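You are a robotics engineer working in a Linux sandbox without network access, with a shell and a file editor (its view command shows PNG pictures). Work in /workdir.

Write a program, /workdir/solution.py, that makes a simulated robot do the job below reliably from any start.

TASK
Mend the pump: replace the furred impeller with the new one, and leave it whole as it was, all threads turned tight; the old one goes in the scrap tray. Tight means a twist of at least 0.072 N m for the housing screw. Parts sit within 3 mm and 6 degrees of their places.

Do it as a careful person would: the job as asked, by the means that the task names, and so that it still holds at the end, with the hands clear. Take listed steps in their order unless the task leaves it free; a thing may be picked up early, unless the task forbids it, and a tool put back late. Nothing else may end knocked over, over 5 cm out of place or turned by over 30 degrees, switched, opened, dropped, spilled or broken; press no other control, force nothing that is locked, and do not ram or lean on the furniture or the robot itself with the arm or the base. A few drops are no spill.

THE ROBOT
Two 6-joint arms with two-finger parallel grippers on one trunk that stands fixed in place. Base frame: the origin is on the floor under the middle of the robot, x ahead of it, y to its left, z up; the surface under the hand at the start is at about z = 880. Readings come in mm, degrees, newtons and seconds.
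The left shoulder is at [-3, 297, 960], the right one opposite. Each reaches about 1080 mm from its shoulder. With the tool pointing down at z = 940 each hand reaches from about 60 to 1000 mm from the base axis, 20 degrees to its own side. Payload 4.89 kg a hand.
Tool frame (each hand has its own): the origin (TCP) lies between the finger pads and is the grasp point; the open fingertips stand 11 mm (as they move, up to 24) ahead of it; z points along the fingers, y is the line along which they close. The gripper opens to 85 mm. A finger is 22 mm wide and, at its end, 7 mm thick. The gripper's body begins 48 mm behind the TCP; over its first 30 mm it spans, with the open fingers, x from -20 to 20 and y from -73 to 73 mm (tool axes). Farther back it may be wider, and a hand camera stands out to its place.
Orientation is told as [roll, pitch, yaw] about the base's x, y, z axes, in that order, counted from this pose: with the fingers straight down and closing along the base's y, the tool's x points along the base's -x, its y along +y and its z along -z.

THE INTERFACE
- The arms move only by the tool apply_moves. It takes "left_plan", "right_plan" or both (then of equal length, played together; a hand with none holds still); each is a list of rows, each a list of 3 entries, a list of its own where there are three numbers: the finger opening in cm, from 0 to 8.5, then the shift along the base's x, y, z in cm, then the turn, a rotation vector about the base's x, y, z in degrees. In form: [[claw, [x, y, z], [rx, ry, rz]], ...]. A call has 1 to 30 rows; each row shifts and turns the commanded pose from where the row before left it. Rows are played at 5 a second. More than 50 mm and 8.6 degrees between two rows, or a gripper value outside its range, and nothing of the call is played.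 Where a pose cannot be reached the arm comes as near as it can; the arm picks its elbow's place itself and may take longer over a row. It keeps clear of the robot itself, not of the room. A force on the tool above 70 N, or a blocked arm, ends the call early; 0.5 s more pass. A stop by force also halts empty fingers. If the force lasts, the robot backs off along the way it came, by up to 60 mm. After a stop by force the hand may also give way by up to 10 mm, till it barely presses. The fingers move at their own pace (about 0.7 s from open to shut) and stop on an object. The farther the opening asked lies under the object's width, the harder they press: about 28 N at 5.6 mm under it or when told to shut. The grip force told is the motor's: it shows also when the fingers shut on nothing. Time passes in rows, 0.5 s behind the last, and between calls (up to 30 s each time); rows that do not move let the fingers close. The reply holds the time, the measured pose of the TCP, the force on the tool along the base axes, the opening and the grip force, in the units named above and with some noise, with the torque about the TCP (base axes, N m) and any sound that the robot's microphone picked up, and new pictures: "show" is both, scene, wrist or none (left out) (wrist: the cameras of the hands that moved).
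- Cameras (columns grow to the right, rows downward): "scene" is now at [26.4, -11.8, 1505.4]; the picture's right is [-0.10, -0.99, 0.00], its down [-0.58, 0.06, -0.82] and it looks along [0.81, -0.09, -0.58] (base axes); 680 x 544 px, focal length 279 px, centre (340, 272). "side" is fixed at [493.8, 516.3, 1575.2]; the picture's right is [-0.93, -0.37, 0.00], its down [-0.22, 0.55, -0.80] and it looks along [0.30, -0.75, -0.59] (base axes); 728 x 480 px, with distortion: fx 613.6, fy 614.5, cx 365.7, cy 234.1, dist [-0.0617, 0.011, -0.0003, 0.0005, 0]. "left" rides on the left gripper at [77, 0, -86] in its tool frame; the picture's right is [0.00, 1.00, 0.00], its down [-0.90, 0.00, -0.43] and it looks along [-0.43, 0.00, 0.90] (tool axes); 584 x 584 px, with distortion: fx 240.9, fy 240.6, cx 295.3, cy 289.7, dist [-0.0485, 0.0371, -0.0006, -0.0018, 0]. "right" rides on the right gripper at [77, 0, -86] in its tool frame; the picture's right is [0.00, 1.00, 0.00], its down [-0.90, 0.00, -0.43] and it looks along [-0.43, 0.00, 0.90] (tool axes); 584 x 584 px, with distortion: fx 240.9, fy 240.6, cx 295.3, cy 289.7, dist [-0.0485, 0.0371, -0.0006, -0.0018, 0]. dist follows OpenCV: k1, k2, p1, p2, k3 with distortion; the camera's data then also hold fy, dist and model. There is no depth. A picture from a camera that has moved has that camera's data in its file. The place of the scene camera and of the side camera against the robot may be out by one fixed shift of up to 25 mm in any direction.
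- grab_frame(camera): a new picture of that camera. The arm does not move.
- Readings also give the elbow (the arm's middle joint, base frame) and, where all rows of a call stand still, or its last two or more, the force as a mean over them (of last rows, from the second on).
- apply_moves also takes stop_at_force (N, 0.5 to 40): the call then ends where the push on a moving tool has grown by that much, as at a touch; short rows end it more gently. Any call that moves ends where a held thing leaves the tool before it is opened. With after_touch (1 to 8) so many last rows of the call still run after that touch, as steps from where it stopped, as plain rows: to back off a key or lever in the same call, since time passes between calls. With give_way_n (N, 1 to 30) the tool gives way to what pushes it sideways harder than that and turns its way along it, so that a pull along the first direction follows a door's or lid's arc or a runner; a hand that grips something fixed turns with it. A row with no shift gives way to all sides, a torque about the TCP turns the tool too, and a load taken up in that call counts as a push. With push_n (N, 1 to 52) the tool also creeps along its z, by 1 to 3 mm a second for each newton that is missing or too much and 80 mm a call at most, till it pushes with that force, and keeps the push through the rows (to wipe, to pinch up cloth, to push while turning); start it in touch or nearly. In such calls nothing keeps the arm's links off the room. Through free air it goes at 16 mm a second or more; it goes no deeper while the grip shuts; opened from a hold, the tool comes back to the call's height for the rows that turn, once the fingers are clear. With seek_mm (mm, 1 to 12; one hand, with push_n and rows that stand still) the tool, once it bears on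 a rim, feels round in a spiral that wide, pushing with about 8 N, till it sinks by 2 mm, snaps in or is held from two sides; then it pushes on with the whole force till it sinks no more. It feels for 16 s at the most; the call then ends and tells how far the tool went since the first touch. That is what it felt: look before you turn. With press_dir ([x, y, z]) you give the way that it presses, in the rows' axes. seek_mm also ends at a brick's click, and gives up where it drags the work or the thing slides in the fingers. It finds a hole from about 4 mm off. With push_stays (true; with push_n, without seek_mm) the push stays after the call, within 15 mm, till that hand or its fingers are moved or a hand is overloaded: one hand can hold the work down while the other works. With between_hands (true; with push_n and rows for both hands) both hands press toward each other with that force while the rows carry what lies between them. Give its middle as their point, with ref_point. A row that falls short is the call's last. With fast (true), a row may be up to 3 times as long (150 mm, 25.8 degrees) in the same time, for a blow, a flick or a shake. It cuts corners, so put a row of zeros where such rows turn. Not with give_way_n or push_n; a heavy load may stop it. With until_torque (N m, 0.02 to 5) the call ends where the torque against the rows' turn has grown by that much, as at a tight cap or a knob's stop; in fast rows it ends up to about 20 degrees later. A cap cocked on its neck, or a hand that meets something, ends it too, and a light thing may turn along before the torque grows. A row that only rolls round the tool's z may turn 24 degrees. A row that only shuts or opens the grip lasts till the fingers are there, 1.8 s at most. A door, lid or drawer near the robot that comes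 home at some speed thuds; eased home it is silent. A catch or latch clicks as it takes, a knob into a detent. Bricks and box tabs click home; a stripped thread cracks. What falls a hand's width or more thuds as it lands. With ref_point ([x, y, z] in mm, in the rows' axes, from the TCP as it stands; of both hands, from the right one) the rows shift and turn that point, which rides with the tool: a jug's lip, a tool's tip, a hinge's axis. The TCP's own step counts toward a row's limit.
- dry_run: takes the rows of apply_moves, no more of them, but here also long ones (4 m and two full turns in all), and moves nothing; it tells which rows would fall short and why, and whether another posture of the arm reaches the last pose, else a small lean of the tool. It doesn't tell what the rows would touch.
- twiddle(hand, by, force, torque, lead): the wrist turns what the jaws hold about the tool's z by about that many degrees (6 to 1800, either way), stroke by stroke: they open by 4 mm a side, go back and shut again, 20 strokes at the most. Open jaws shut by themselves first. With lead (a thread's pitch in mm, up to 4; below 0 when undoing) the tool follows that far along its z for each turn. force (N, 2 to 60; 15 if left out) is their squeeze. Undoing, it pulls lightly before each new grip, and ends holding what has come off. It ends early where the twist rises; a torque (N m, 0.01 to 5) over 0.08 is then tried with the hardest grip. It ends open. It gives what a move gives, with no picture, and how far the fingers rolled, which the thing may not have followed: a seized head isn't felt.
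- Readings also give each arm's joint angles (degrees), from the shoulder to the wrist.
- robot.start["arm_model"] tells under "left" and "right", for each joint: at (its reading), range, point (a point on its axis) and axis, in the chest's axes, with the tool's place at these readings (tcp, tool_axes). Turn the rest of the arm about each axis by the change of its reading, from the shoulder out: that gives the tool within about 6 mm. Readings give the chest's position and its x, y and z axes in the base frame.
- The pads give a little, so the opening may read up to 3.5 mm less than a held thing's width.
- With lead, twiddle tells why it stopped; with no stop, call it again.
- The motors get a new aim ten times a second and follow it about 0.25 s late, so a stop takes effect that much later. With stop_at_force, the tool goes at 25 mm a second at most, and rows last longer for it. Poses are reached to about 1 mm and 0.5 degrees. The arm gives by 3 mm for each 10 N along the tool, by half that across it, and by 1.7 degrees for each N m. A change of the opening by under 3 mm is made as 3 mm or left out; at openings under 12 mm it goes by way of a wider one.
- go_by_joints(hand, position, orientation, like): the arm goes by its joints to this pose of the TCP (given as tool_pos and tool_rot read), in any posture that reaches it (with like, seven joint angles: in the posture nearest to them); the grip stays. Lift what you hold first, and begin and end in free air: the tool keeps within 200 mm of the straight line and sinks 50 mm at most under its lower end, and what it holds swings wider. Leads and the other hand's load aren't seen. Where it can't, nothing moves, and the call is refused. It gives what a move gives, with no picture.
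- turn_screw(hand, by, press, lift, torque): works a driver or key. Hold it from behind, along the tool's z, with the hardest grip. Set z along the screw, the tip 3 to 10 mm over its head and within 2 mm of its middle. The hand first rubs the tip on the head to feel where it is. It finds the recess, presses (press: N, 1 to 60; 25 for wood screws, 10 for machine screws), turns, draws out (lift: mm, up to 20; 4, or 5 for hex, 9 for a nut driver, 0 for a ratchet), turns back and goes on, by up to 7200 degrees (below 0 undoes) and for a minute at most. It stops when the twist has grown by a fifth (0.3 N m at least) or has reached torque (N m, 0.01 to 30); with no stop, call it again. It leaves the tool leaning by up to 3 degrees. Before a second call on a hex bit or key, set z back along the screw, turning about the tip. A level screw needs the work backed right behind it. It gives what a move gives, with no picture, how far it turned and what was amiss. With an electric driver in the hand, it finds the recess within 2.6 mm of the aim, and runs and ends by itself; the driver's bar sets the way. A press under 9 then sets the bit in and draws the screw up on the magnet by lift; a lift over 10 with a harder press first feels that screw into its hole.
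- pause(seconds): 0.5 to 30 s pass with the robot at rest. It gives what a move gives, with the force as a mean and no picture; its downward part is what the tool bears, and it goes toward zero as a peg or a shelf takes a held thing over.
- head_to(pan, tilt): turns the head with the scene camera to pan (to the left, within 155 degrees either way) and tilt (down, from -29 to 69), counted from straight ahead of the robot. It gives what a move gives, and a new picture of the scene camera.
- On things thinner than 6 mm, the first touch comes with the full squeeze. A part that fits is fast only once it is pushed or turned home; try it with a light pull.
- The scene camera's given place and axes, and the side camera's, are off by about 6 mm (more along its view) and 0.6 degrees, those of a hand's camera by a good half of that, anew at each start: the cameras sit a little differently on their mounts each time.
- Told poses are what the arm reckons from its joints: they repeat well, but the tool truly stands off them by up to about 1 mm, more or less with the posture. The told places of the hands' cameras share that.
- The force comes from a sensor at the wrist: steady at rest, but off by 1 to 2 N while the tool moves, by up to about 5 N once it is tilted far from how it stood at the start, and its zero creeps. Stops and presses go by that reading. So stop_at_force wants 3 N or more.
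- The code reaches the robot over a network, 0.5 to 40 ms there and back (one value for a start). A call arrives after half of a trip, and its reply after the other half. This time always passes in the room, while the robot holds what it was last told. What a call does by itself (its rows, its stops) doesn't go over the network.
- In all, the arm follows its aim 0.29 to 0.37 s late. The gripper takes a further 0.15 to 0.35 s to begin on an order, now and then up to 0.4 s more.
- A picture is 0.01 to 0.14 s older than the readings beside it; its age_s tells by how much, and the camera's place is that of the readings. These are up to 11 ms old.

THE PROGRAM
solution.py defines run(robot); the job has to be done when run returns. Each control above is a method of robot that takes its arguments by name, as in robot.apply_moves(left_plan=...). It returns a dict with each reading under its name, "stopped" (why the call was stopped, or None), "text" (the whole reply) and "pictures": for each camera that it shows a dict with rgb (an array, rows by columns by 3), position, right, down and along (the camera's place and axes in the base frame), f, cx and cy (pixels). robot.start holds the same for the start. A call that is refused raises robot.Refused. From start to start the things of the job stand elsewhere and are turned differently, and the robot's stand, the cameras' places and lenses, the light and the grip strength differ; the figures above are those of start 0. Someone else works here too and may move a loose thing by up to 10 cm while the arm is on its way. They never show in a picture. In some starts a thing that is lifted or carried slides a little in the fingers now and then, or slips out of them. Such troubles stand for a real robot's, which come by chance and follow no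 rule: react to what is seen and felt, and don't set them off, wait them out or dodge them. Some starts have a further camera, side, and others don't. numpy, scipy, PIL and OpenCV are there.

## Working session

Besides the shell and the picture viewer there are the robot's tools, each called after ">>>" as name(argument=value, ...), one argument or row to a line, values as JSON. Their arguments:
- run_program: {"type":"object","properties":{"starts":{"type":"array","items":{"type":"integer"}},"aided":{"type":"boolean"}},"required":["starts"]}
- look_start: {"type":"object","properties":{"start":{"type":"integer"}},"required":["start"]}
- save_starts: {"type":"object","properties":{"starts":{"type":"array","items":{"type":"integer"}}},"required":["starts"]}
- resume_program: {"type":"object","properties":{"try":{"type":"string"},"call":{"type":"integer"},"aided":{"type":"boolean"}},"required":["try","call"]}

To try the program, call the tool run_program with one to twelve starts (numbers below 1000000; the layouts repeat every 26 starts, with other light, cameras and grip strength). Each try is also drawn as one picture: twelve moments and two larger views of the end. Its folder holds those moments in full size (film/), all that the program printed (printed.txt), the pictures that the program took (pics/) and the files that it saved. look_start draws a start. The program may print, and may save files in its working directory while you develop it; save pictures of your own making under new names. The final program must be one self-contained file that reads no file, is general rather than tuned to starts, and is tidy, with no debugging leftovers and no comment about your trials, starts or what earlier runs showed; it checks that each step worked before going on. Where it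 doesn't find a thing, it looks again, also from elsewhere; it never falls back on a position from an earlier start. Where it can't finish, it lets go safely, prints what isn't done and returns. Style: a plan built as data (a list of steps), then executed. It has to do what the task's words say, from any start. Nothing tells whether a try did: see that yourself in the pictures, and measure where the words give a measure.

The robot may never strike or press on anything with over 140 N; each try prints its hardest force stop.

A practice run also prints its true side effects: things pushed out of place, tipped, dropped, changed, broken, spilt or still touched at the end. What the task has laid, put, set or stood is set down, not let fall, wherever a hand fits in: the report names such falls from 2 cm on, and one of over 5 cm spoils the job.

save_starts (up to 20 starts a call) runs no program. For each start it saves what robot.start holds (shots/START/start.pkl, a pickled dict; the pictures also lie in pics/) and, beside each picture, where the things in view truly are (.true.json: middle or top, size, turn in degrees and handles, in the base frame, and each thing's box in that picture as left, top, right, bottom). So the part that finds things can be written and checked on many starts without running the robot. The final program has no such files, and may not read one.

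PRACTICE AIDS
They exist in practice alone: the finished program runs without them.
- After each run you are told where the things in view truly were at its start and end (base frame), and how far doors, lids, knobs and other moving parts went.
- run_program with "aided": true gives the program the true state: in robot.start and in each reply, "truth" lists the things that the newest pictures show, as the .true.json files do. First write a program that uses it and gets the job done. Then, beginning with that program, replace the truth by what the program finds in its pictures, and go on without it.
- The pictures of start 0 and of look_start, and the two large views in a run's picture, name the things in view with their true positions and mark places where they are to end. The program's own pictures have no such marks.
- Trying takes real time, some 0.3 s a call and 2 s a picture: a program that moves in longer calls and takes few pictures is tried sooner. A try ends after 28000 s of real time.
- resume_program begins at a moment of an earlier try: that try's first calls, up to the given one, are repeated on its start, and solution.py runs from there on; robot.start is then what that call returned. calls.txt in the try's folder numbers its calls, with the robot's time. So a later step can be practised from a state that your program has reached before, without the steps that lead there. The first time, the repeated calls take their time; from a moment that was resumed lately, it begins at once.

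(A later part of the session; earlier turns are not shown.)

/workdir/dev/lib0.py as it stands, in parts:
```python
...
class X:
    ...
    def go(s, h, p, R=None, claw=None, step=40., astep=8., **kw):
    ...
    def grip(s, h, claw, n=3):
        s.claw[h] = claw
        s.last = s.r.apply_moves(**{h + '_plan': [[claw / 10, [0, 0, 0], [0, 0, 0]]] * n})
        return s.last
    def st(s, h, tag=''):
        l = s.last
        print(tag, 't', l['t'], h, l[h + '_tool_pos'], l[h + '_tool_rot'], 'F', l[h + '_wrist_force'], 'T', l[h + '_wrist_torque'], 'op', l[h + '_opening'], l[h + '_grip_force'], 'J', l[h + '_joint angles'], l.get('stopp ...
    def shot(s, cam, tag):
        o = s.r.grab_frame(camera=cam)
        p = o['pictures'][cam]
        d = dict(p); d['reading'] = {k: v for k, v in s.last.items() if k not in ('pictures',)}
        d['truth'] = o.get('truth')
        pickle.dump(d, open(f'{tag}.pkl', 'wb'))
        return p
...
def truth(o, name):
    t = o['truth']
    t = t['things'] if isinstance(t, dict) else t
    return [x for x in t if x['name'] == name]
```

>>> run_program(
  starts=[0],
  aided=true,
)

```text
start 0: the program ran to its end; ended at 35 s after 29 calls; force stops 0; side effects: none; picture: runs/003_start0/film.png
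truly, at the start (base frame, mm): new impeller middle [710.0, -297.0, 901.0], turned 110.0 degrees; pump housing middle [786.0, -120.0, 998.0], turned -90.0 degrees; housing screw middle [795.0, -72.0, 957.0], turned -90.0 degrees; housing screw middle [795.0, -168.0, 957.0], turned -90.0 degrees; drainpump scrap top [825.0, 3.0, 894.0], turned -179.0 degrees; cross screwdriver middle [855.0, -295.0, 905.0], turned -90.0 degrees; washed stamp middle [950.0, -460.0, 915.0], turned -90.0 degrees
truly, at the end (base frame, mm): new impeller middle [710.0, -297.0, 901.0], turned 110.0 degrees; pump housing middle [786.0, -120.0, 998.0], turned -90.0 degrees; housing screw middle [795.0, -72.0, 957.0], turned -90.0 degrees; housing screw middle [795.0, -168.0, 957.0], turned -90.0 degrees; drainpump scrap top [825.0, 3.0, 894.0], turned -179.0 degrees; pump motor middle [795.0, -120.0, 934.0], turned -90.0 degrees; drain pump job board middle [805.0, -120.0, 893.0], turned -90.0 degrees; cross screwdriver middle [855.0, -295.0, 905.0], turned -90.0 degrees; scrap tray middle [825.0, 3.0, 904.0], turned -179.0 degrees; washed stamp middle [950.0, -460.0, 915.0], turned -90.0 degrees; drain pump leaflet middle [1068.0, -64.0, 1013.0], turned -90.0 degrees
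truly, parts that move: ticket printer power switch turns from 0 (shut) to 24 (open) degrees: -0 at the start, -0 to -0 on the way, -0 at the end; ticket printer print key slides from 0 (shut) to 3 (open) mm: -0 at the start, -0 to -0 on the way, -0 at the end; ticket printer lid turns from 0 (shut) to 95 (open) degrees: -0 at the start, -0 to -0 on the way, -0 at the end
g screw', 'centre': [795.0, -168.0, 957.0], 'size': [9.0, 9.0, 16.0], 'yaw': -90.0, 'tilt': 0, 'foot_top_z': [949.0, 965.0]}, {'name': 'drainpump scrap', 'top': [825.0, 3.0, 894.0], 'size': [114.0, 89.0], 'yaw': -179.0}, {'name': 'cross screwdriver', 'centre': [855.0, -295.0, 905.0], 'size': [204.0, 34.0, 31.0], 'yaw': -90.0, 'tilt': 0, 'foot_top_z': [890.0, 921.0], 'handles': [[855.0, -239.0, 905.0]]}, {'name': 'washed stamp', 'centre': [950.0, -460.0, 915.0], 'size': [56.0, 32.0, 70.0], 'yaw': -90.0, 'tilt': 0, 'foot_top_z': [880.0, 950.0]}]
['Refused', 'start']
 t 2.9 right [694.5, -221.4, 1149.7] [0.0, 0.0, 0.0] F [-0.3, 0.0, 0.1] T [0.0, -0.03, -0.01] op 85.1 0.1 J [5.7, 22.2, 0.0, 62.2, 84.4, 90.0, 5.7] None
 t 5.5 right [775.6, -307.9, 1000.8] [0.0, -0.1, 0.0] F [-0.1, 0.4, 0.0] T [-0.06, -0.02, 0.0] op 85.1 0.1 J [-1.8, 32.3, 0.0, 69.0, 101.3, 90.0, -1.8] None
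 t 6.9 right [774.3, -250.0, 940.2] [0.0, 0.0, 0.0] F [0.4, -0.2, 0.2] T [0.03, 0.05, 0.01] op 85.1 0.0 J [2.9, 35.9, 0.0, 72.2, 108.1, 90.0, 2.9] None
 t 8.2 right [795.0, -345.1, 939.7] [0.1, 0.0, 0.0] F [0.3, -0.2, 0.1] T [0.03, 0.05, 0.0] op 85.1 0.1 J [-4.7, 36.6, 0.0, 71.2, 107.8, 89.9, -4.7] None
 t 11.6 right [750.2, -296.5, 941.3] [0.0, 0.0, 0.0] F [0.2, 0.1, 0.2] T [-0.02, 0.03, 0.02] op 85.1 0.0 J [-0.9, 31.5, 0.0, 79.3, 110.8, 90.0, -0.9] None
 t 12.8 right [770.1, -297.3, 931.2] [0.0, 20.0, 0.1] F [0.3, -0.5, 1.2] T [0.07, -0.01, -0.03] op 85.1 0.0 J [-0.8, 46.8, 0.0, 51.8, 78.5, 90.3, -0.8] None
 t 16.5 right [835.0, -120.2, 1080.5] [-0.2, 0.1, 0.0] F [0.1, 0.3, 0.6] T [-0.04, 0.01, -0.01] op 85.1 0.0 J [11.9, 54.7, 0.0, 17.9, 72.5, 90.2, 11.9] None
 t 20.9 right [795.6, -209.8, 1000.5] [0.2, 0.1, 90.2] F [0.5, 0.0, 0.5] T [0.0, 0.06, -0.01] op 85.1 0.2 J [5.9, 38.6, 0.0, 58.6, 97.0, 90.0, -84.3] None
 t 26.6 right [694.3, -120.2, 1000.1] [0.1, -19.8, 0.1] F [-0.5, 0.0, -0.6] T [-0.01, -0.11, 0.03] op 85.1 0.1 J [16.1, 22.2, 0.0, 91.6, 133.0, 95.2, 15.1] None
 t 29.8 right [828.7, -66.3, 1135.9] [0.2, -6.8, -0.3] F [0.3, 0.4, -0.1] T [-0.1, 0.05, 0.0] op 85.1 0.2 J [16.1, 58.7, 0.0, 3.3, 68.6, 91.7, 16.3] None
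 t 32.0 right [884.4, -158.2, 1130.9] [-0.2, -10.1, 0.1] F [0.0, 0.2, 0.1] T [-0.04, 0.0, 0.0] op 85.1 0.0 J [9.2, 58.1, 0.0, 6.6, 74.7, 91.8, 8.9] None
dict_keys(['stopped', 'text', 'taken', 'truth', 'pictures']) taken
 t 34.7 right [695.4, -220.5, 1149.7] [-0.1, -0.2, 0.1] F [0.2, -0.1, 0.5] T [0.01, 0.04, 0.01] op 85.1 0.0 J [5.9, 22.3, 0.0, 62.1, 84.6, 90.1, 5.7] None
```

```bash
cd /workdir; ls runs/003_start0 runs/003_start0/*/; cat runs/003_start0/calls.txt | head -20; cat > dev/v.py <<'E'
import pickle,sys,os
from PIL import Image, ImageDraw
# usage: v.py dir cols scale name[:x0,y0,x1,y1]...
d=sys.argv[1]; cols=int(sys.argv[2]); size=int(sys.argv[3]); ims=[]
for n in sys.argv[4:]:
    box=None
    if ':' in n: n,b=n.split(':'); box=tuple(map(int,b.split(',')))
    f=os.path.join(d,n)
    if os.path.exists(f+'.pkl'): im=Image.fromarray(pickle.load(open(f+'.pkl','rb'))['rgb'])
    else: im=Image.open(f).convert('RGB')
    if box: im=im.crop(box)
    im=im.resize((size,int(size*im.size[1]/im.size[0])),Image.BICUBIC)
    ImageDraw.Draw(im).text((5,5),n,fill='yellow'); ims.append(im)
w=max(i.size[0] for i in ims);h=max(i.size[1] for i in ims)
rows=(len(ims)+cols-1)//cols
M=Image.new('RGB',(w*cols,h*rows))
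for i,im in enumerate(ims): M.paste(im,((i%cols)*w,(i//cols)*h))
M.save('/tmp/a.png')
E
python3 dev/v.py runs/003_start0 3 584 a0 a1 a2 a3 a4 a5 a6 a7 a8
```

```text
runs/003_start0:
a0.pkl
a1.pkl
a2.pkl
a3.pkl
a4.pkl
a5.pkl
a6.pkl
a7.pkl
a8.pkl
a9.pkl
calls.txt
film
film.png
pics
printed.txt
solution.py

runs/003_start0/film/:
00_0s.png
01_5s.png
02_5s.png
03_12s.png
04_12s.png
05_18s.png
06_18s.png
07_25s.png
08_25s.png
09_32s.png
10_32s.png
11_35s.png

runs/003_start0/pics/:
000_left.json
000_left.png
000_right.json
000_right.png
000_scene.json
000_scene.png
000_side.json
000_side.png
002_right.json
002_right.png
005_right.json
005_right.png
007_right.json
007_right.png
009_right.json
009_right.png
013_right.json
013_right.png
015_right.json
015_right.png
018_right.json
018_right.png
022_right.json
022_right.png
027_right.json
027_right.png
030_right.json
030_right.png
033_right.json
033_right.png
1 2.9 s apply_moves
2 3.0 s grab_frame
3 5.5 s apply_moves
4 5.5 s grab_frame
5 6.9 s apply_moves
6 7.0 s grab_frame
7 8.2 s apply_moves
8 8.2 s grab_frame
9 10.4 s apply_moves
10 11.6 s apply_moves
11 11.6 s grab_frame
12 12.8 s apply_moves
13 12.9 s grab_frame
14 14.7 s apply_moves
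15 16.5 s apply_moves
16 16.6 s grab_frame
17 17.8 s apply_moves
18 20.9 s apply_moves
19 20.9 s grab_frame
20 22.3 s apply_moves
```

View /tmp/a.png

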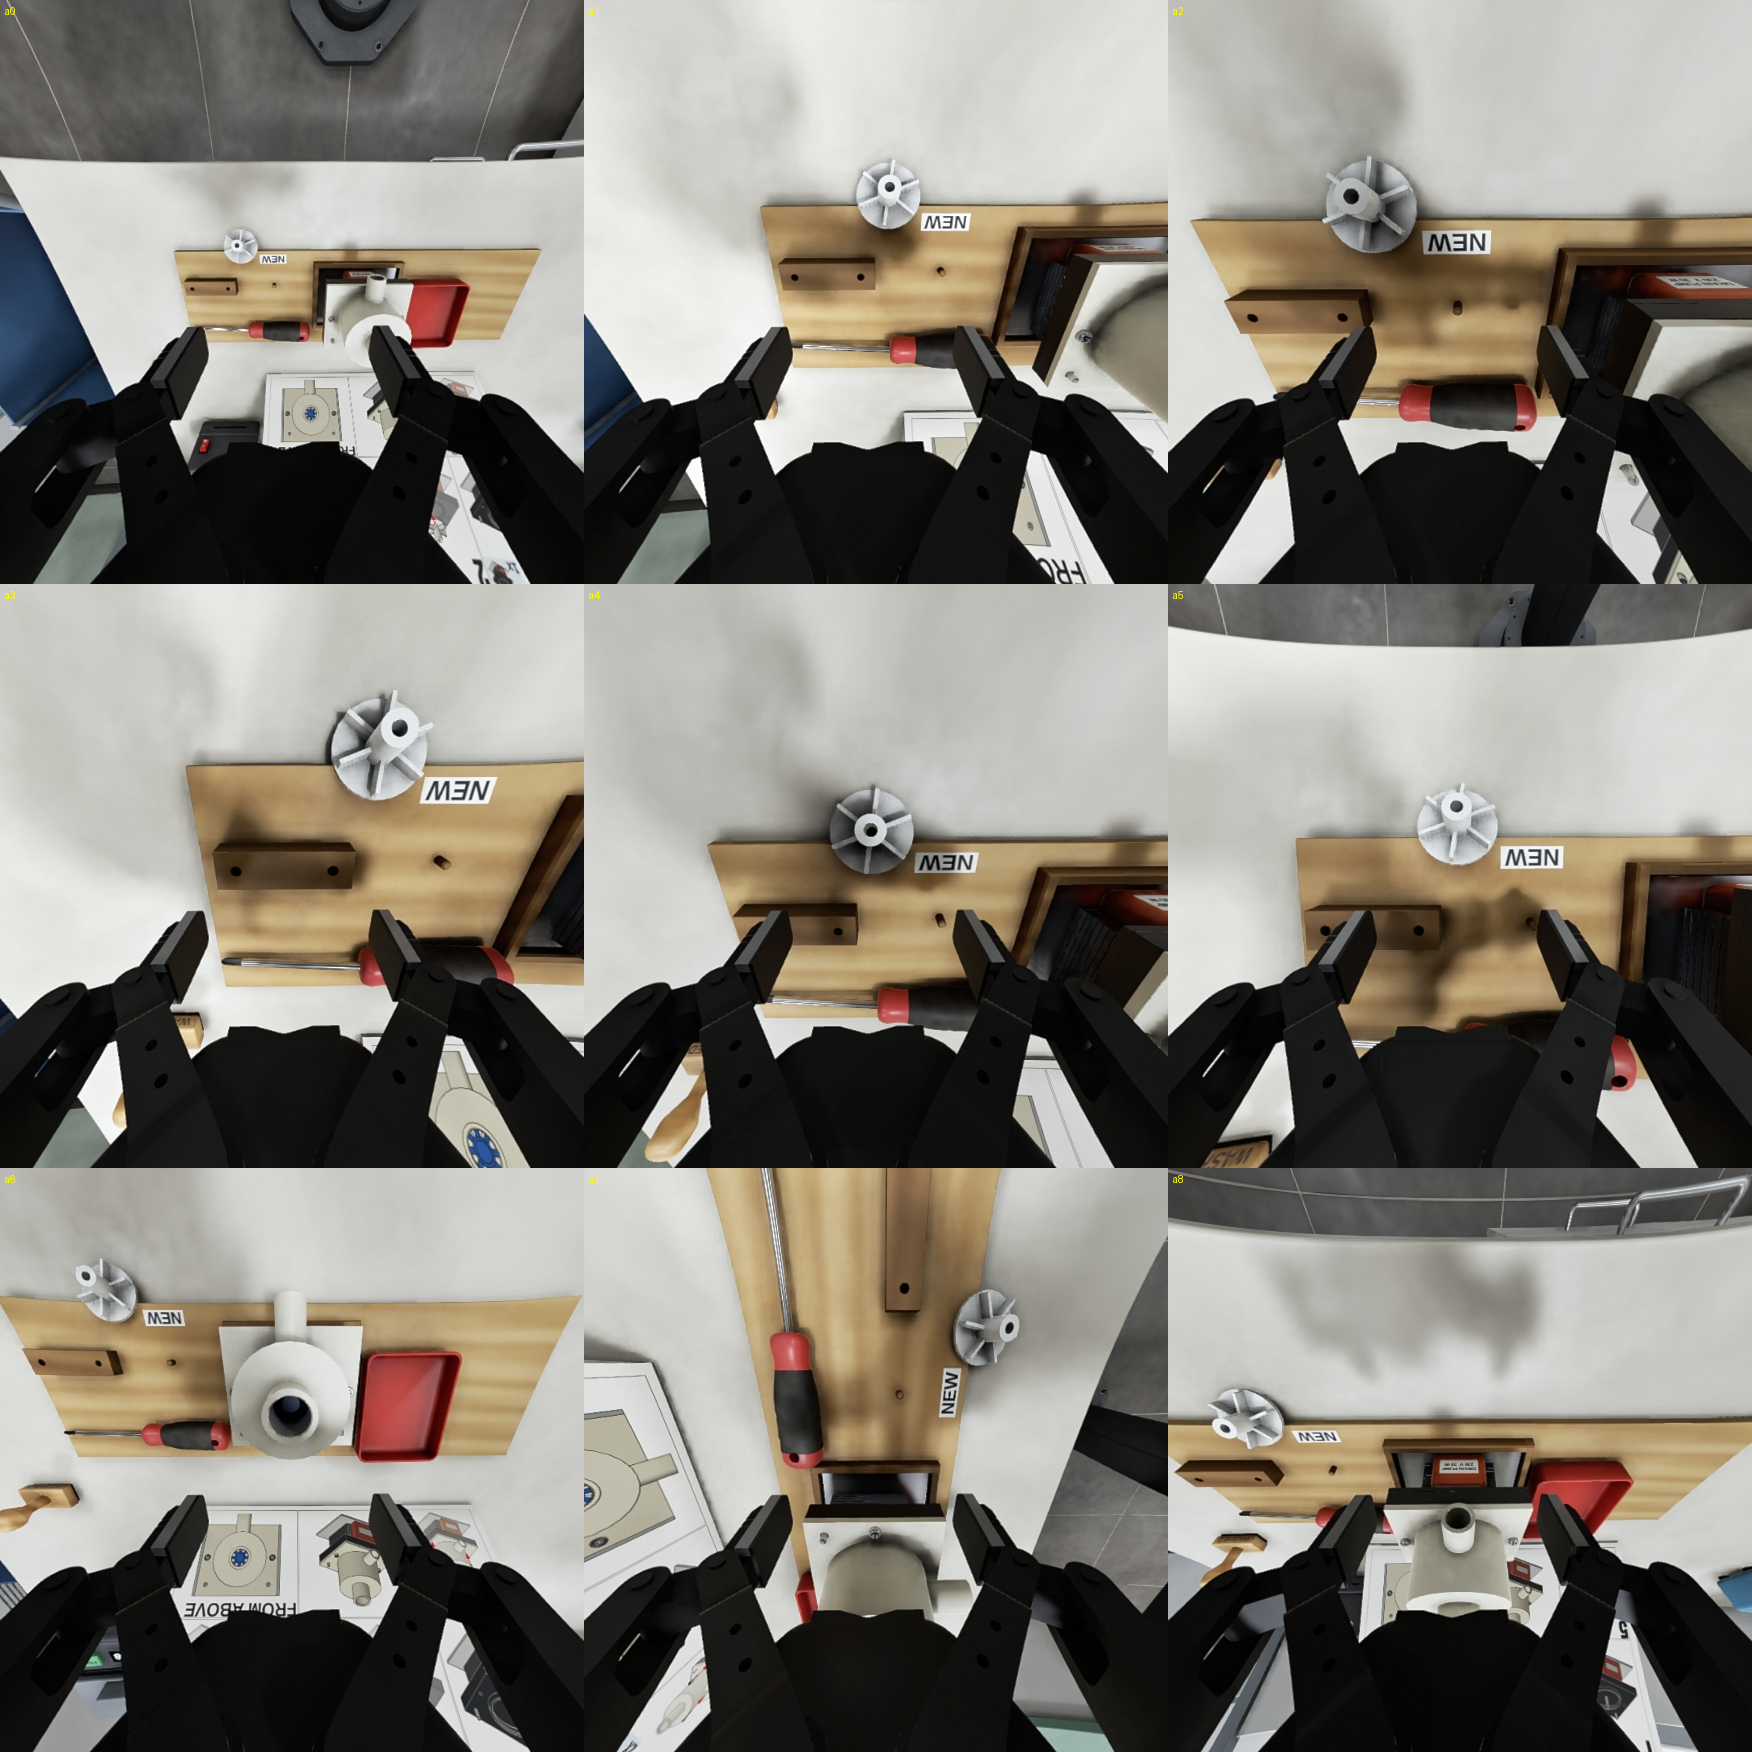

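```bash
cd /workdir; cat > dev/kin.py <<'E'
import numpy as np, pickle
from scipy.spatial.transform import Rotation as Rot
R0=np.diag([-1.,1,-1])
def rpy(r,p,y): return Rot.from_euler('xyz',[r,p,y],degrees=True).as_matrix()@R0
def rotv(v): return Rot.from_rotvec(np.asarray(v,float),degrees=True).as_matrix()
class Arm:
    def __init__(s,m,chest):
        s.at=np.array(m['at']); s.rng=np.array(m['range']); s.pt=np.array(m['point'])+chest; s.ax=np.array(m['axis'])
        s.tcp=np.array(m['tcp'])+chest; s.R=np.array(m['tool_axes']).T
    def fk(s,q):
        R=np.eye(3); t=np.zeros(3); P=[];A=[]
        for i in range(7):
            P.append(R@s.pt[i]+t); A.append(R@s.ax[i])
            Ri=rotv(s.ax[i]*(q[i]-s.at[i]))
            t=t+R@(s.pt[i]-Ri@s.pt[i]); R=R@Ri
        return R@s.tcp+t,R@s.R,np.array(P),np.array(A)
    def ik(s,p,R,q0=None,n=60):
        q=np.array(s.at if q0 is None else q0,float)
        for it in range(n):
            pp,RR,P,A=s.fk(q)
            e=np.r_[p-pp,300*Rot.from_matrix(R@RR.T).as_rotvec()]
            if np.linalg.norm(e)<0.05: break
            J=np.vstack([np.cross(A,pp-P).T,300*A.T])
            dq=np.degrees(J.T@np.linalg.solve(J@J.T+100*np.eye(6),e))
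            dq*=min(1,15/np.abs(dq).max())
            q=np.clip(q+dq,s.rng[:,0],s.rng[:,1])
        return q,np.linalg.norm(e)
def arms(st=1):
    d=pickle.load(open(f'/workdir/shots/{st}/start.pkl','rb'))
    return {h:Arm(d['arm_model'][h],np.array([0,0,960.])) for h in ('left','right')}
if __name__=='__main__':
    A=arms()
    for P in [(795,-120),(795,-70),(795,-20),(795,30),(745,80),(845,-120)]:
        for h in A:
            out=[]
            for sy in (-48,48):
                tip=np.array([P[0],P[1]+sy,978.])
                u=tip[:2]-A[h].pt[0][:2]; u/=np.linalg.norm(u)
                for lean in np.arange(0,20,.5):
                    R=rotv(np.array([u[1],-u[0],0])*lean)@R0
                    q,e=A[h].ik(tip-R[:,2]*159,R)
                    if e<0.3 and q[3]>10: break
                out.append(lean)
            print(P,h,out)
E
python3 dev/kin.py
```

```text
(795, -120) left [np.float64(16.5), np.float64(9.5)]
(795, -120) right [np.float64(0.0), np.float64(1.0)]
(795, -70) left [np.float64(12.5), np.float64(6.0)]
(795, -70) right [np.float64(0.0), np.float64(3.5)]
(795, -20) left [np.float64(9.0), np.float64(3.0)]
(795, -20) right [np.float64(1.0), np.float64(6.5)]
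(795, 30) left [np.float64(6.0), np.float64(0.5)]
(795, 30) right [np.float64(4.0), np.float64(10.0)]
(745, 80) left [np.float64(0.0), np.float64(0.0)]
(745, 80) right [np.float64(1.5), np.float64(8.5)]
(845, -120) left [np.float64(19.5), np.float64(14.5)]
(845, -120) right [np.float64(2.0), np.float64(6.5)]
```

```bash
cd /workdir; python3 dev/v.py runs/003_start0 2 800 a7:170,130,450,450 a8:190,250,400,460 a1:400,200,584,420 a4:220,180,360,320
```

```text
(no output)
```

View /tmp/a.png

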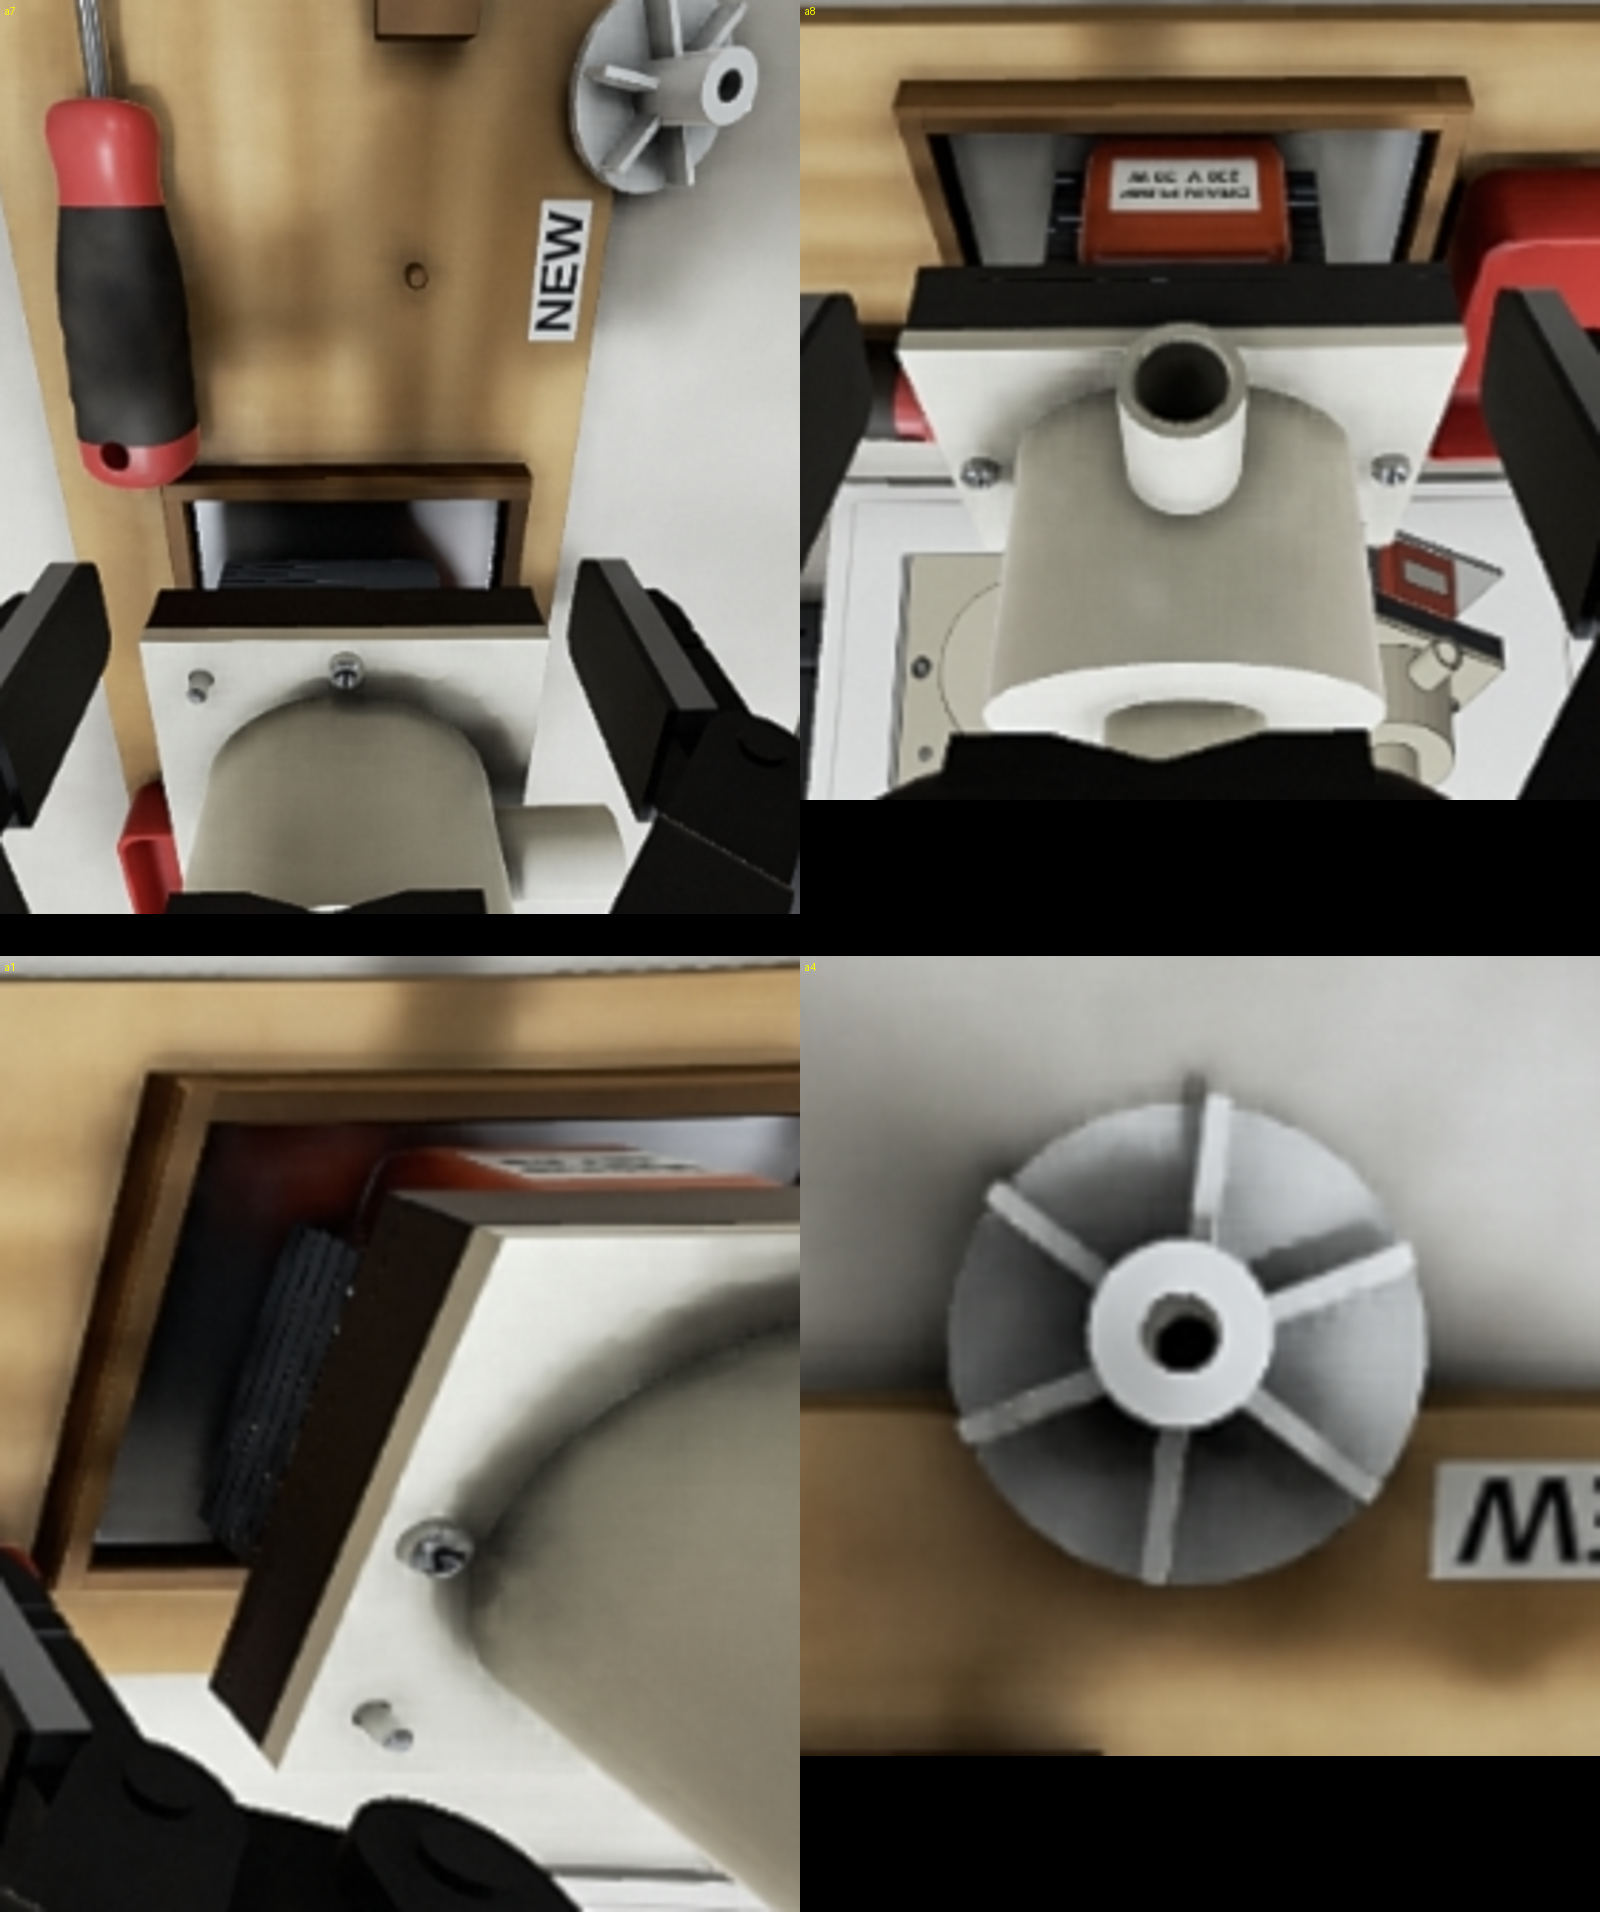

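```bash
cd /workdir; cat dev/lib0.py - > solution.py <<'E'
def run(robot):
    x = X(robot)
    H = np.array(truth(robot.start, 'pump housing')[0]['centre']) + [9, 0, 0]
    P = np.array([H[0], H[1], 0.])
    x.go('left', [520, 330, 1150], rpy(0, 0, 0))
    h = 'right'
    g = P + [60, -154, 915]
    x.go(h, g + [0, 0, 150], rpy(0, 0, 90), claw=50); x.st(h)
    x.go(h, g + [0, 0, 40]); x.st(h)
    x.shot(h, 'b0')
    x.go(h, g, step=10); x.st(h)
    x.grip(h, 0); x.st(h)
    x.shot(h, 'b1')
    x.go(h, g + [0, 0, 20], step=10); x.st(h)
    x.go(h, g + [0, -20, 200]); x.st(h)
    Rr = rotv([45, 0, 0]) @ rpy(0, 0, 90)
    Q = np.array([600., -20, 1120])
    x.go(h, Q, Rr); x.st(h)
    x.shot(h, 'b2')
    d = Rr[:, 0]
    end = Q + 10 * Rr[:, 2] - 81 * d
    Rl = rpy(-45, 0, 0)
    h = 'left'
    x.go(h, end - 50 * d, Rl, claw=55); x.st(h)
    x.shot(h, 'b3')
    x.go(h, end + 43 * d, Rl, step=10, stop_at_force=8); x.st(h)
    x.shot(h, 'b4'); x.shot('right', 'b5'); x.shot('scene', 'b6'); x.shot('side', 'b7')
    x.grip(h, 0); x.st(h); x.st('right')
    x.grip('right', 50); x.st(h); x.st('right')
    x.shot(h, 'b8')
    x.go('right', Q - 80 * Rr[:, 2]); x.st('right')
    x.shot('right', 'b9'); x.shot(h, 'b10')
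    print(robot.grab_frame(camera='scene')['truth'])
    x.go('right', [550, -300, 1150], rpy(0, 0, 0))
    x.go(h, [650, 100, 1200], rpy(0, 0, 0)); x.st(h)
    x.go(h, P + [0, 48, 1160], rpy(0, 0, 0)); x.st(h)
    x.shot(h, 'b11')
    print(robot.grab_frame(camera='scene')['truth'])
E
```

```text
(no output)
```

>>> run_program(
  starts=[22],
  aided=true,
)

```text
start 22: the program ran to its end; ended at 32 s after 30 calls; force stops 0; side effects: drainpump driver is still touched; picture: runs/004_start22/film.png
truly, at the start (base frame, mm): new impeller middle [725.0, -50.0, 903.0], turned -90.0 degrees; strainer middle [745.0, 80.0, 981.0], turned -90.0 degrees; pump housing middle [736.0, 80.0, 998.0], turned -90.0 degrees; housing screw middle [745.0, 128.0, 957.0], turned -90.0 degrees; housing screw middle [745.0, 32.0, 957.0], turned -90.0 degrees; furred impeller middle [745.0, 80.0, 969.0], turned -90.0 degrees; drainpump scrap top [755.0, 270.0, 894.0], turned -90.0 degrees; scrap tray middle [755.0, 270.0, 904.0], turned -90.0 degrees; pump motor middle [745.0, 80.0, 934.0], turned -90.0 degrees
truly, at the end (base frame, mm): new impeller middle [725.0, -50.0, 903.0], turned -90.0 degrees; strainer middle [745.0, 80.0, 981.0], turned -90.0 degrees; pump housing middle [736.0, 80.0, 998.0], turned -90.0 degrees; housing screw middle [745.0, 128.0, 957.0], turned -90.0 degrees; housing screw middle [745.0, 32.0, 957.0], turned -90.0 degrees; furred impeller middle [745.0, 80.0, 969.0], turned -90.0 degrees; drainpump scrap top [755.0, 270.0, 894.0], turned -90.0 degrees; cross screwdriver middle [744.0, 127.0, 1099.0], turned -78.0 degrees; pump motor middle [745.0, 80.0, 934.0], turned -90.0 degrees; drain pump job board middle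 [755.0, 80.0, 893.0], turned -90.0 degrees; scrap tray middle [755.0, 270.0, 904.0], turned -90.0 degrees; drain pump leaflet middle [1012.0, 150.0, 1013.0], turned -91.0 degrees; washed stamp middle [900.0, -260.0, 915.0], turned -90.0 degrees
truly, parts that move: ticket printer power switch turns from 0 (shut) to 24 (open) degrees: -0 at the start, -0 to -0 on the way, -0 at the end; ticket printer lid turns from 0 (shut) to 95 (open) degrees: -0 at the start, -0 to -0 on the way, -0 at the end
'tilt': 0, 'foot_top_z': [880.0, 906.0]}, {'name': 'scrap tray', 'centre': [755.0, 270.0, 904.0], 'size': [120.0, 95.0, 28.0], 'yaw': -90.0, 'tilt': 0, 'foot_top_z': [890.0, 918.0]}, {'name': 'washed stamp', 'centre': [900.0, -260.0, 915.0], 'size': [56.0, 32.0, 70.0], 'yaw': -90.0, 'tilt': 0, 'foot_top_z': [880.0, 950.0]}]
 t 30.5 left [649.8, 99.6, 1200.4] [0.0, -0.1, -0.3] F [0.0, -0.2, -1.0] T [0.01, 0.0, 0.01] op 30.0 20.1 J [17.0, 24.6, 0.0, 51.2, 75.9, 90.0, 16.7] None
 t 31.7 left [745.5, 128.0, 1159.7] [-0.1, 0.1, 0.2] F [-0.7, -0.1, -0.6] T [0.0, -0.1, 0.0] op 30.0 20.6 J [12.7, 36.8, 0.0, 38.2, 74.9, 89.9, 12.9] None
[{'name': 'new impeller', 'centre': [725.0, -50.0, 903.0], 'size': [50.0, 50.0, 27.0], 'yaw': -90.0, 'tilt': 0, 'foot_top_z': [890.0, 917.0]}, {'name': 'strainer', 'centre': [745.0, 80.0, 981.0], 'size': [60.0, 60.0, 50.0], 'yaw': -90.0, 'tilt': 0, 'foot_top_z': [956.0, 1006.0]}, {'name': 'pump housing', 'centre': [736.0, 80.0, 998.0], 'size': [112.0, 118.0, 84.0], 'yaw': -90.0, 'tilt': 0, 'foot_top_z': [956.0, 1040.0]}, {'name': 'housing screw', 'centre': [745.0, 128.0, 957.0], 'size': [9.0, 9.0, 16.0], 'yaw': -90.0, 'tilt': 0, 'foot_top_z': [949.0, 965.0]}, {'name': 'housing screw', 'centre': [745.0, 32.0, 957.0], 'size': [9.0, 9.0, 16.0], 'yaw': -90.0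, 'tilt': 0, 'foot_top_z': [949.0, 965.0]}, {'name': 'furred impeller', 'centre': [745.0, 80.0, 969.0], 'size': [50.0, 50.0, 27.0], 'yaw': -90.0, 'tilt': 0, 'foot_top_z': [956.0, 983.0]}, {'name': 'drainpump scrap', 'top': [755.0, 270.0, 894.0], 'size': [114.0, 89.0], 'yaw': -90.0}, {'name': 'cross screwdriver', 'centre': [744.0, 127.0, 1099.0], 'size': [204.0, 34.0, 31.0], 'yaw': -78.0, 'tilt': 89, 'foot_top_z': [996.0, 1201.0], 'handles': [[744.0, 128.0, 1155.0]]}, {'name': 'pump motor', 'centre': [745.0, 80.0, 934.0], 'size': [120.0, 100.0, 88.0], 'yaw': -90.0, 'tilt': 0, 'foot_top_z': [890.0, 978.0]}, {'name': 'drain pump job board', 'centre': [755.0, 80.0, 893.0], 'size': [560.0, 170.0, 26.0], 'yaw': -90.0, 'tilt': 0, 'foot_top_z': [880.0, 906.0]}, {'name': 'scrap tray', 'centre': [755.0, 270.0, 904.0], 'size': [120.0, 95.0, 28.0], 'yaw': -90.0, 'tilt': 0, 'foot_top_z': [890.0, 918.0]}, {'name': 'drain pump leaflet', 'centre': [1012.0, 150.0, 1013.0], 'size': [420.0, 193.0, 265.0], 'yaw': -91.0, 'tilt': 0, 'foot_top_z': [880.0, 1145.0]}, {'name': 'washed stamp', 'centre': [900.0, -260.0, 915.0], 'size': [56.0, 32.0, 70.0], 'yaw': -90.0, 'tilt': 0, 'foot_top_z': [880.0, 950.0]}]
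```

```bash
cd /workdir; R=$(ls -d runs/* | tail -1); cut -c1-330 $R/printed.txt; tail -2 $R/calls.txt; python3 dev/v.py $R 4 450 b0 b1 b2 b3 b4 b5 b6 b7 b8 b9 b10 b11
```

```text
 t 4.4 right [804.3, -73.8, 1064.5] [0.2, 0.2, 89.9] F [0.4, 0.1, 0.1] T [-0.03, 0.04, 0.01] op 50.4 0.0 J [15.6, 50.1, 0.0, 28.9, 78.8, 90.1, -74.4] None
 t 5.6 right [805.4, -74.1, 955.7] [0.1, 0.1, 89.8] F [0.1, -0.3, 0.4] T [0.06, -0.01, 0.02] op 50.4 0.1 J [15.5, 49.1, 0.0, 46.7, 95.7, 90.1, -74.3] None
 t 7.3 right [804.8, -73.8, 914.7] [0.1, 0.2, 89.8] F [-0.3, 0.1, 0.1] T [0.0, -0.05, 0.03] op 50.4 0.1 J [15.6, 50.2, 0.0, 50.8, 100.9, 90.1, -74.2] None
 t 9.1 right [804.9, -73.7, 914.9] [0.1, 0.1, 89.8] F [-0.1, 0.4, 0.7] T [-0.01, -0.02, 0.02] op 28.4 20.7 J [15.6, 50.2, 0.0, 50.8, 100.9, 90.1, -74.2] None
 t 10.4 right [805.4, -75.1, 935.1] [0.1, 0.1, 89.8] F [0.0, 0.2, -1.1] T [-0.01, -0.01, 0.01] op 28.4 21.4 J [15.5, 49.5, 0.0, 49.1, 98.5, 90.1, -74.3] None
 t 12.0 right [804.9, -93.5, 1114.9] [0.2, 0.1, 89.8] F [-0.3, 0.1, -1.5] T [-0.01, -0.05, 0.0] op 28.4 21.4 J [14.2, 52.1, 0.0, 17.5, 69.5, 90.1, -75.6] None
 t 13.9 right [599.5, -20.4, 1119.4] [-0.6, -44.9, 90.5] F [1.2, -0.1, -1.0] T [0.03, 0.15, 0.12] op 28.4 20.1 J [9.7, 12.5, 0.0, 92.5, 114.9, 45.9, -76.5] None
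 t 15.9 left [599.3, 79.1, 1206.2] [-44.6, 0.2, 0.2] F [1.3, -1.8, 0.3] T [0.18, 0.12, -0.14] op 55.2 0.1 J [3.9, 7.9, 0.0, 83.5, 95.2, 45.5, 5.7] None
 t 20.3 left [601.0, 14.7, 1139.8] [-45.5, 0.2, 0.1] F [1.8, -1.6, 0.5] T [0.2, 0.17, -0.17] op 55.2 0.0 J [10.1, 12.5, 0.0, 89.7, 112.3, 45.4, 14.5] None
 t 22.0 left [601.1, 14.6, 1140.2] [-45.4, 0.1, 0.1] F [1.6, -1.7, 1.7] T [0.22, 0.11, -0.12] op 30.0 21.0 J [10.2, 12.5, 0.0, 89.7, 112.3, 45.5, 14.5] None
 t 22.0 right [599.7, -20.1, 1119.5] [-0.5, -44.9, 90.6] F [1.0, 0.5, -3.0] T [-0.01, 0.12, 0.07] op 28.4 20.9 J [9.8, 12.6, 0.0, 92.2, 114.6, 46.0, -76.7] None
 t 23.9 left [601.1, 14.4, 1139.7] [-45.4, 0.1, 0.1] F [1.5, -2.0, 0.2] T [0.24, 0.13, -0.14] op 30.0 20.3 J [10.2, 12.5, 0.0, 89.7, 112.4, 45.5, 14.5] None
 t 23.9 right [599.7, -20.2, 1119.4] [-0.4, -45.4, 90.5] F [1.0, 0.3, -0.4] T [0.03, 0.12, 0.09] op 50.0 0.0 J [9.6, 12.6, 0.0, 92.5, 114.7, 45.5, -76.8] None
 t 25.2 right [599.6, -77.1, 1177.1] [-0.5, -45.4, 90.6] F [0.5, 0.4, -0.6] T [0.0, 0.07, 0.03] op 50.0 0.0 J [3.9, 8.1, 0.0, 87.9, 100.0, 44.7, -84.8] None
[{'name': 'new impeller', 'centre': [725.0, -50.0, 903.0], 'size': [50.0, 50.0, 27.0], 'yaw': -90.0, 'tilt': 0, 'foot_top_z': [890.0, 917.0]}, {'name': 'strainer', 'centre': [745.0, 80.0, 981.0], 'size': [60.0, 60.0, 50.0], 'yaw': -90.0, 'tilt': 0, 'foot_top_z': [956.0, 1006.0]}, {'name': 'pump housing', 'centre': [736.0, 80.0, 
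 t 30.5 left [649.8, 99.6, 1200.4] [0.0, -0.1, -0.3] F [0.0, -0.2, -1.0] T [0.01, 0.0, 0.01] op 30.0 20.1 J [17.0, 24.6, 0.0, 51.2, 75.9, 90.0, 16.7] None
 t 31.7 left [745.5, 128.0, 1159.7] [-0.1, 0.1, 0.2] F [-0.7, -0.1, -0.6] T [0.0, -0.1, 0.0] op 30.0 20.6 J [12.7, 36.8, 0.0, 38.2, 74.9, 89.9, 12.9] None
[{'name': 'new impeller', 'centre': [725.0, -50.0, 903.0], 'size': [50.0, 50.0, 27.0], 'yaw': -90.0, 'tilt': 0, 'foot_top_z': [890.0, 917.0]}, {'name': 'strainer', 'centre': [745.0, 80.0, 981.0], 'size': [60.0, 60.0, 50.0], 'yaw': -90.0, 'tilt': 0, 'foot_top_z': [956.0, 1006.0]}, {'name': 'pump housing', 'centre': [736.0, 80.0, 
29 31.7 s grab_frame
30 31.7 s grab_frame
```

View /tmp/a.png

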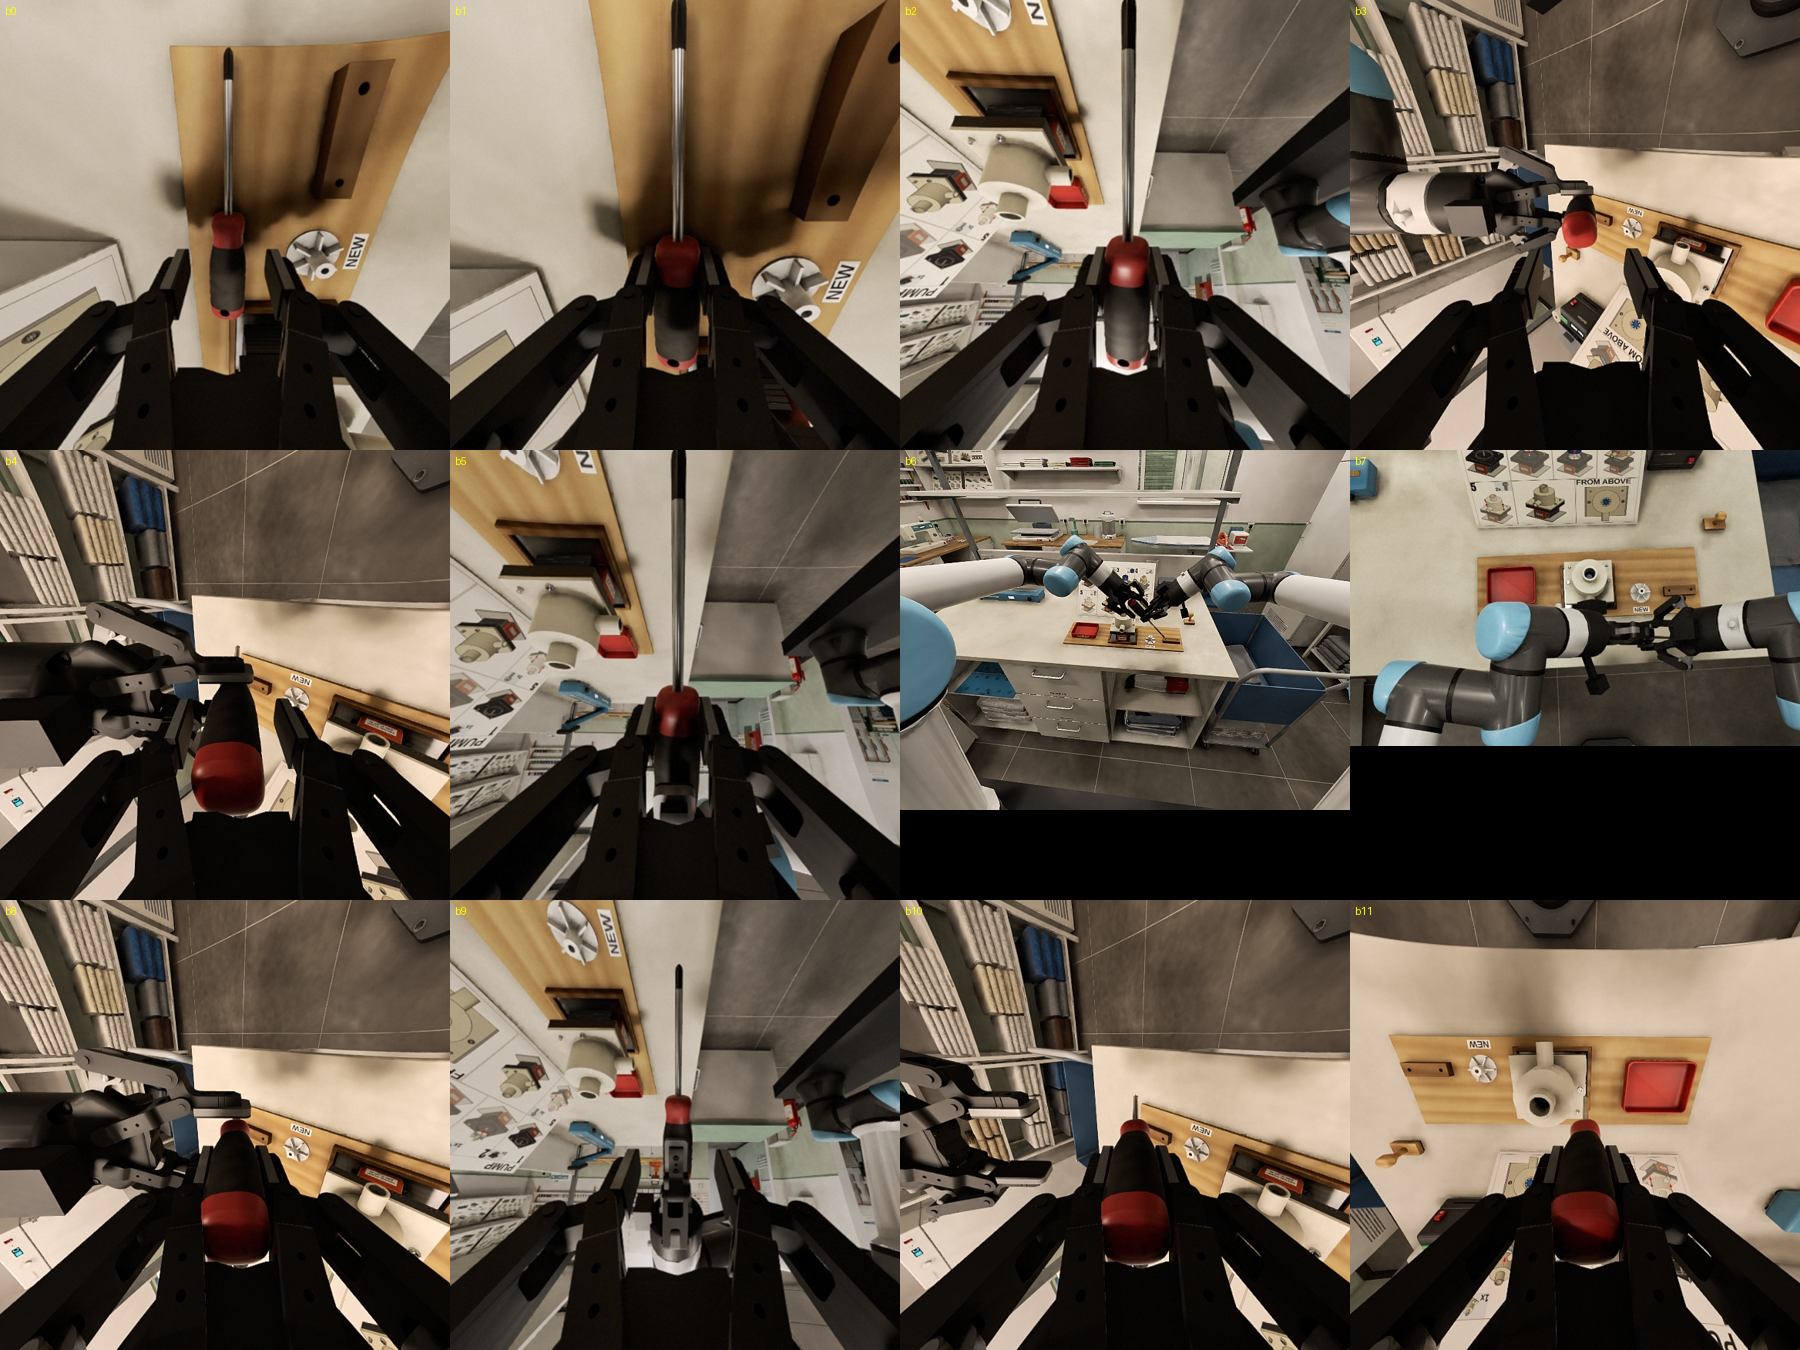

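```bash
cd /workdir; cat >> dev/lib0.py <<'E'
import builtins
_log = open('log.txt', 'w')
def print(*a):
    builtins.print(*a, file=_log, flush=True)
def tr(o, *names):
    for t in o['truth']:
        if any(n in t['name'] for n in names): print('    T', t['name'], t.get('centre'), t['yaw'], t.get('tilt'), t.get('foot_top_z'))
def extra(o):
    keys = ('left_', 'right_', 'chest', 'head', 't:')
    print('    X', ' | '.join(l for l in o['text'].split('\n') if not l.startswith(keys)), {k: v for k, v in o.items() if not k.startswith(keys) and k not in ('t', 'text', 'truth', 'pictures')})
E
cat dev/lib0.py - > solution.py <<'E'
def run(robot):
    x = X.__new__(X); x.r = robot; x.claw = {'left': 0, 'right': 50}
    x.last = robot.pause(seconds=0.5)
    P = np.array([745., 80, 0])
    h = 'left'
    x.go('right', P + [-90, -120, 1050], rpy(0, 0, 0), claw=85)
    x.go(h, P + [1, 49, 965 + 163 + 6], rpy(0, 0, 0), step=10); x.st(h)
    x.shot(h, 'c0')
    for i in range(4):
        x.last = robot.turn_screw(hand=h, by=-720, press=10, lift=4); x.st(h); extra(x.last)
        x.shot(h, f'c{i+1}')
        tr(robot.grab_frame(camera='scene'), 'screw', 'motor')
E
```

```text
(no output)
```

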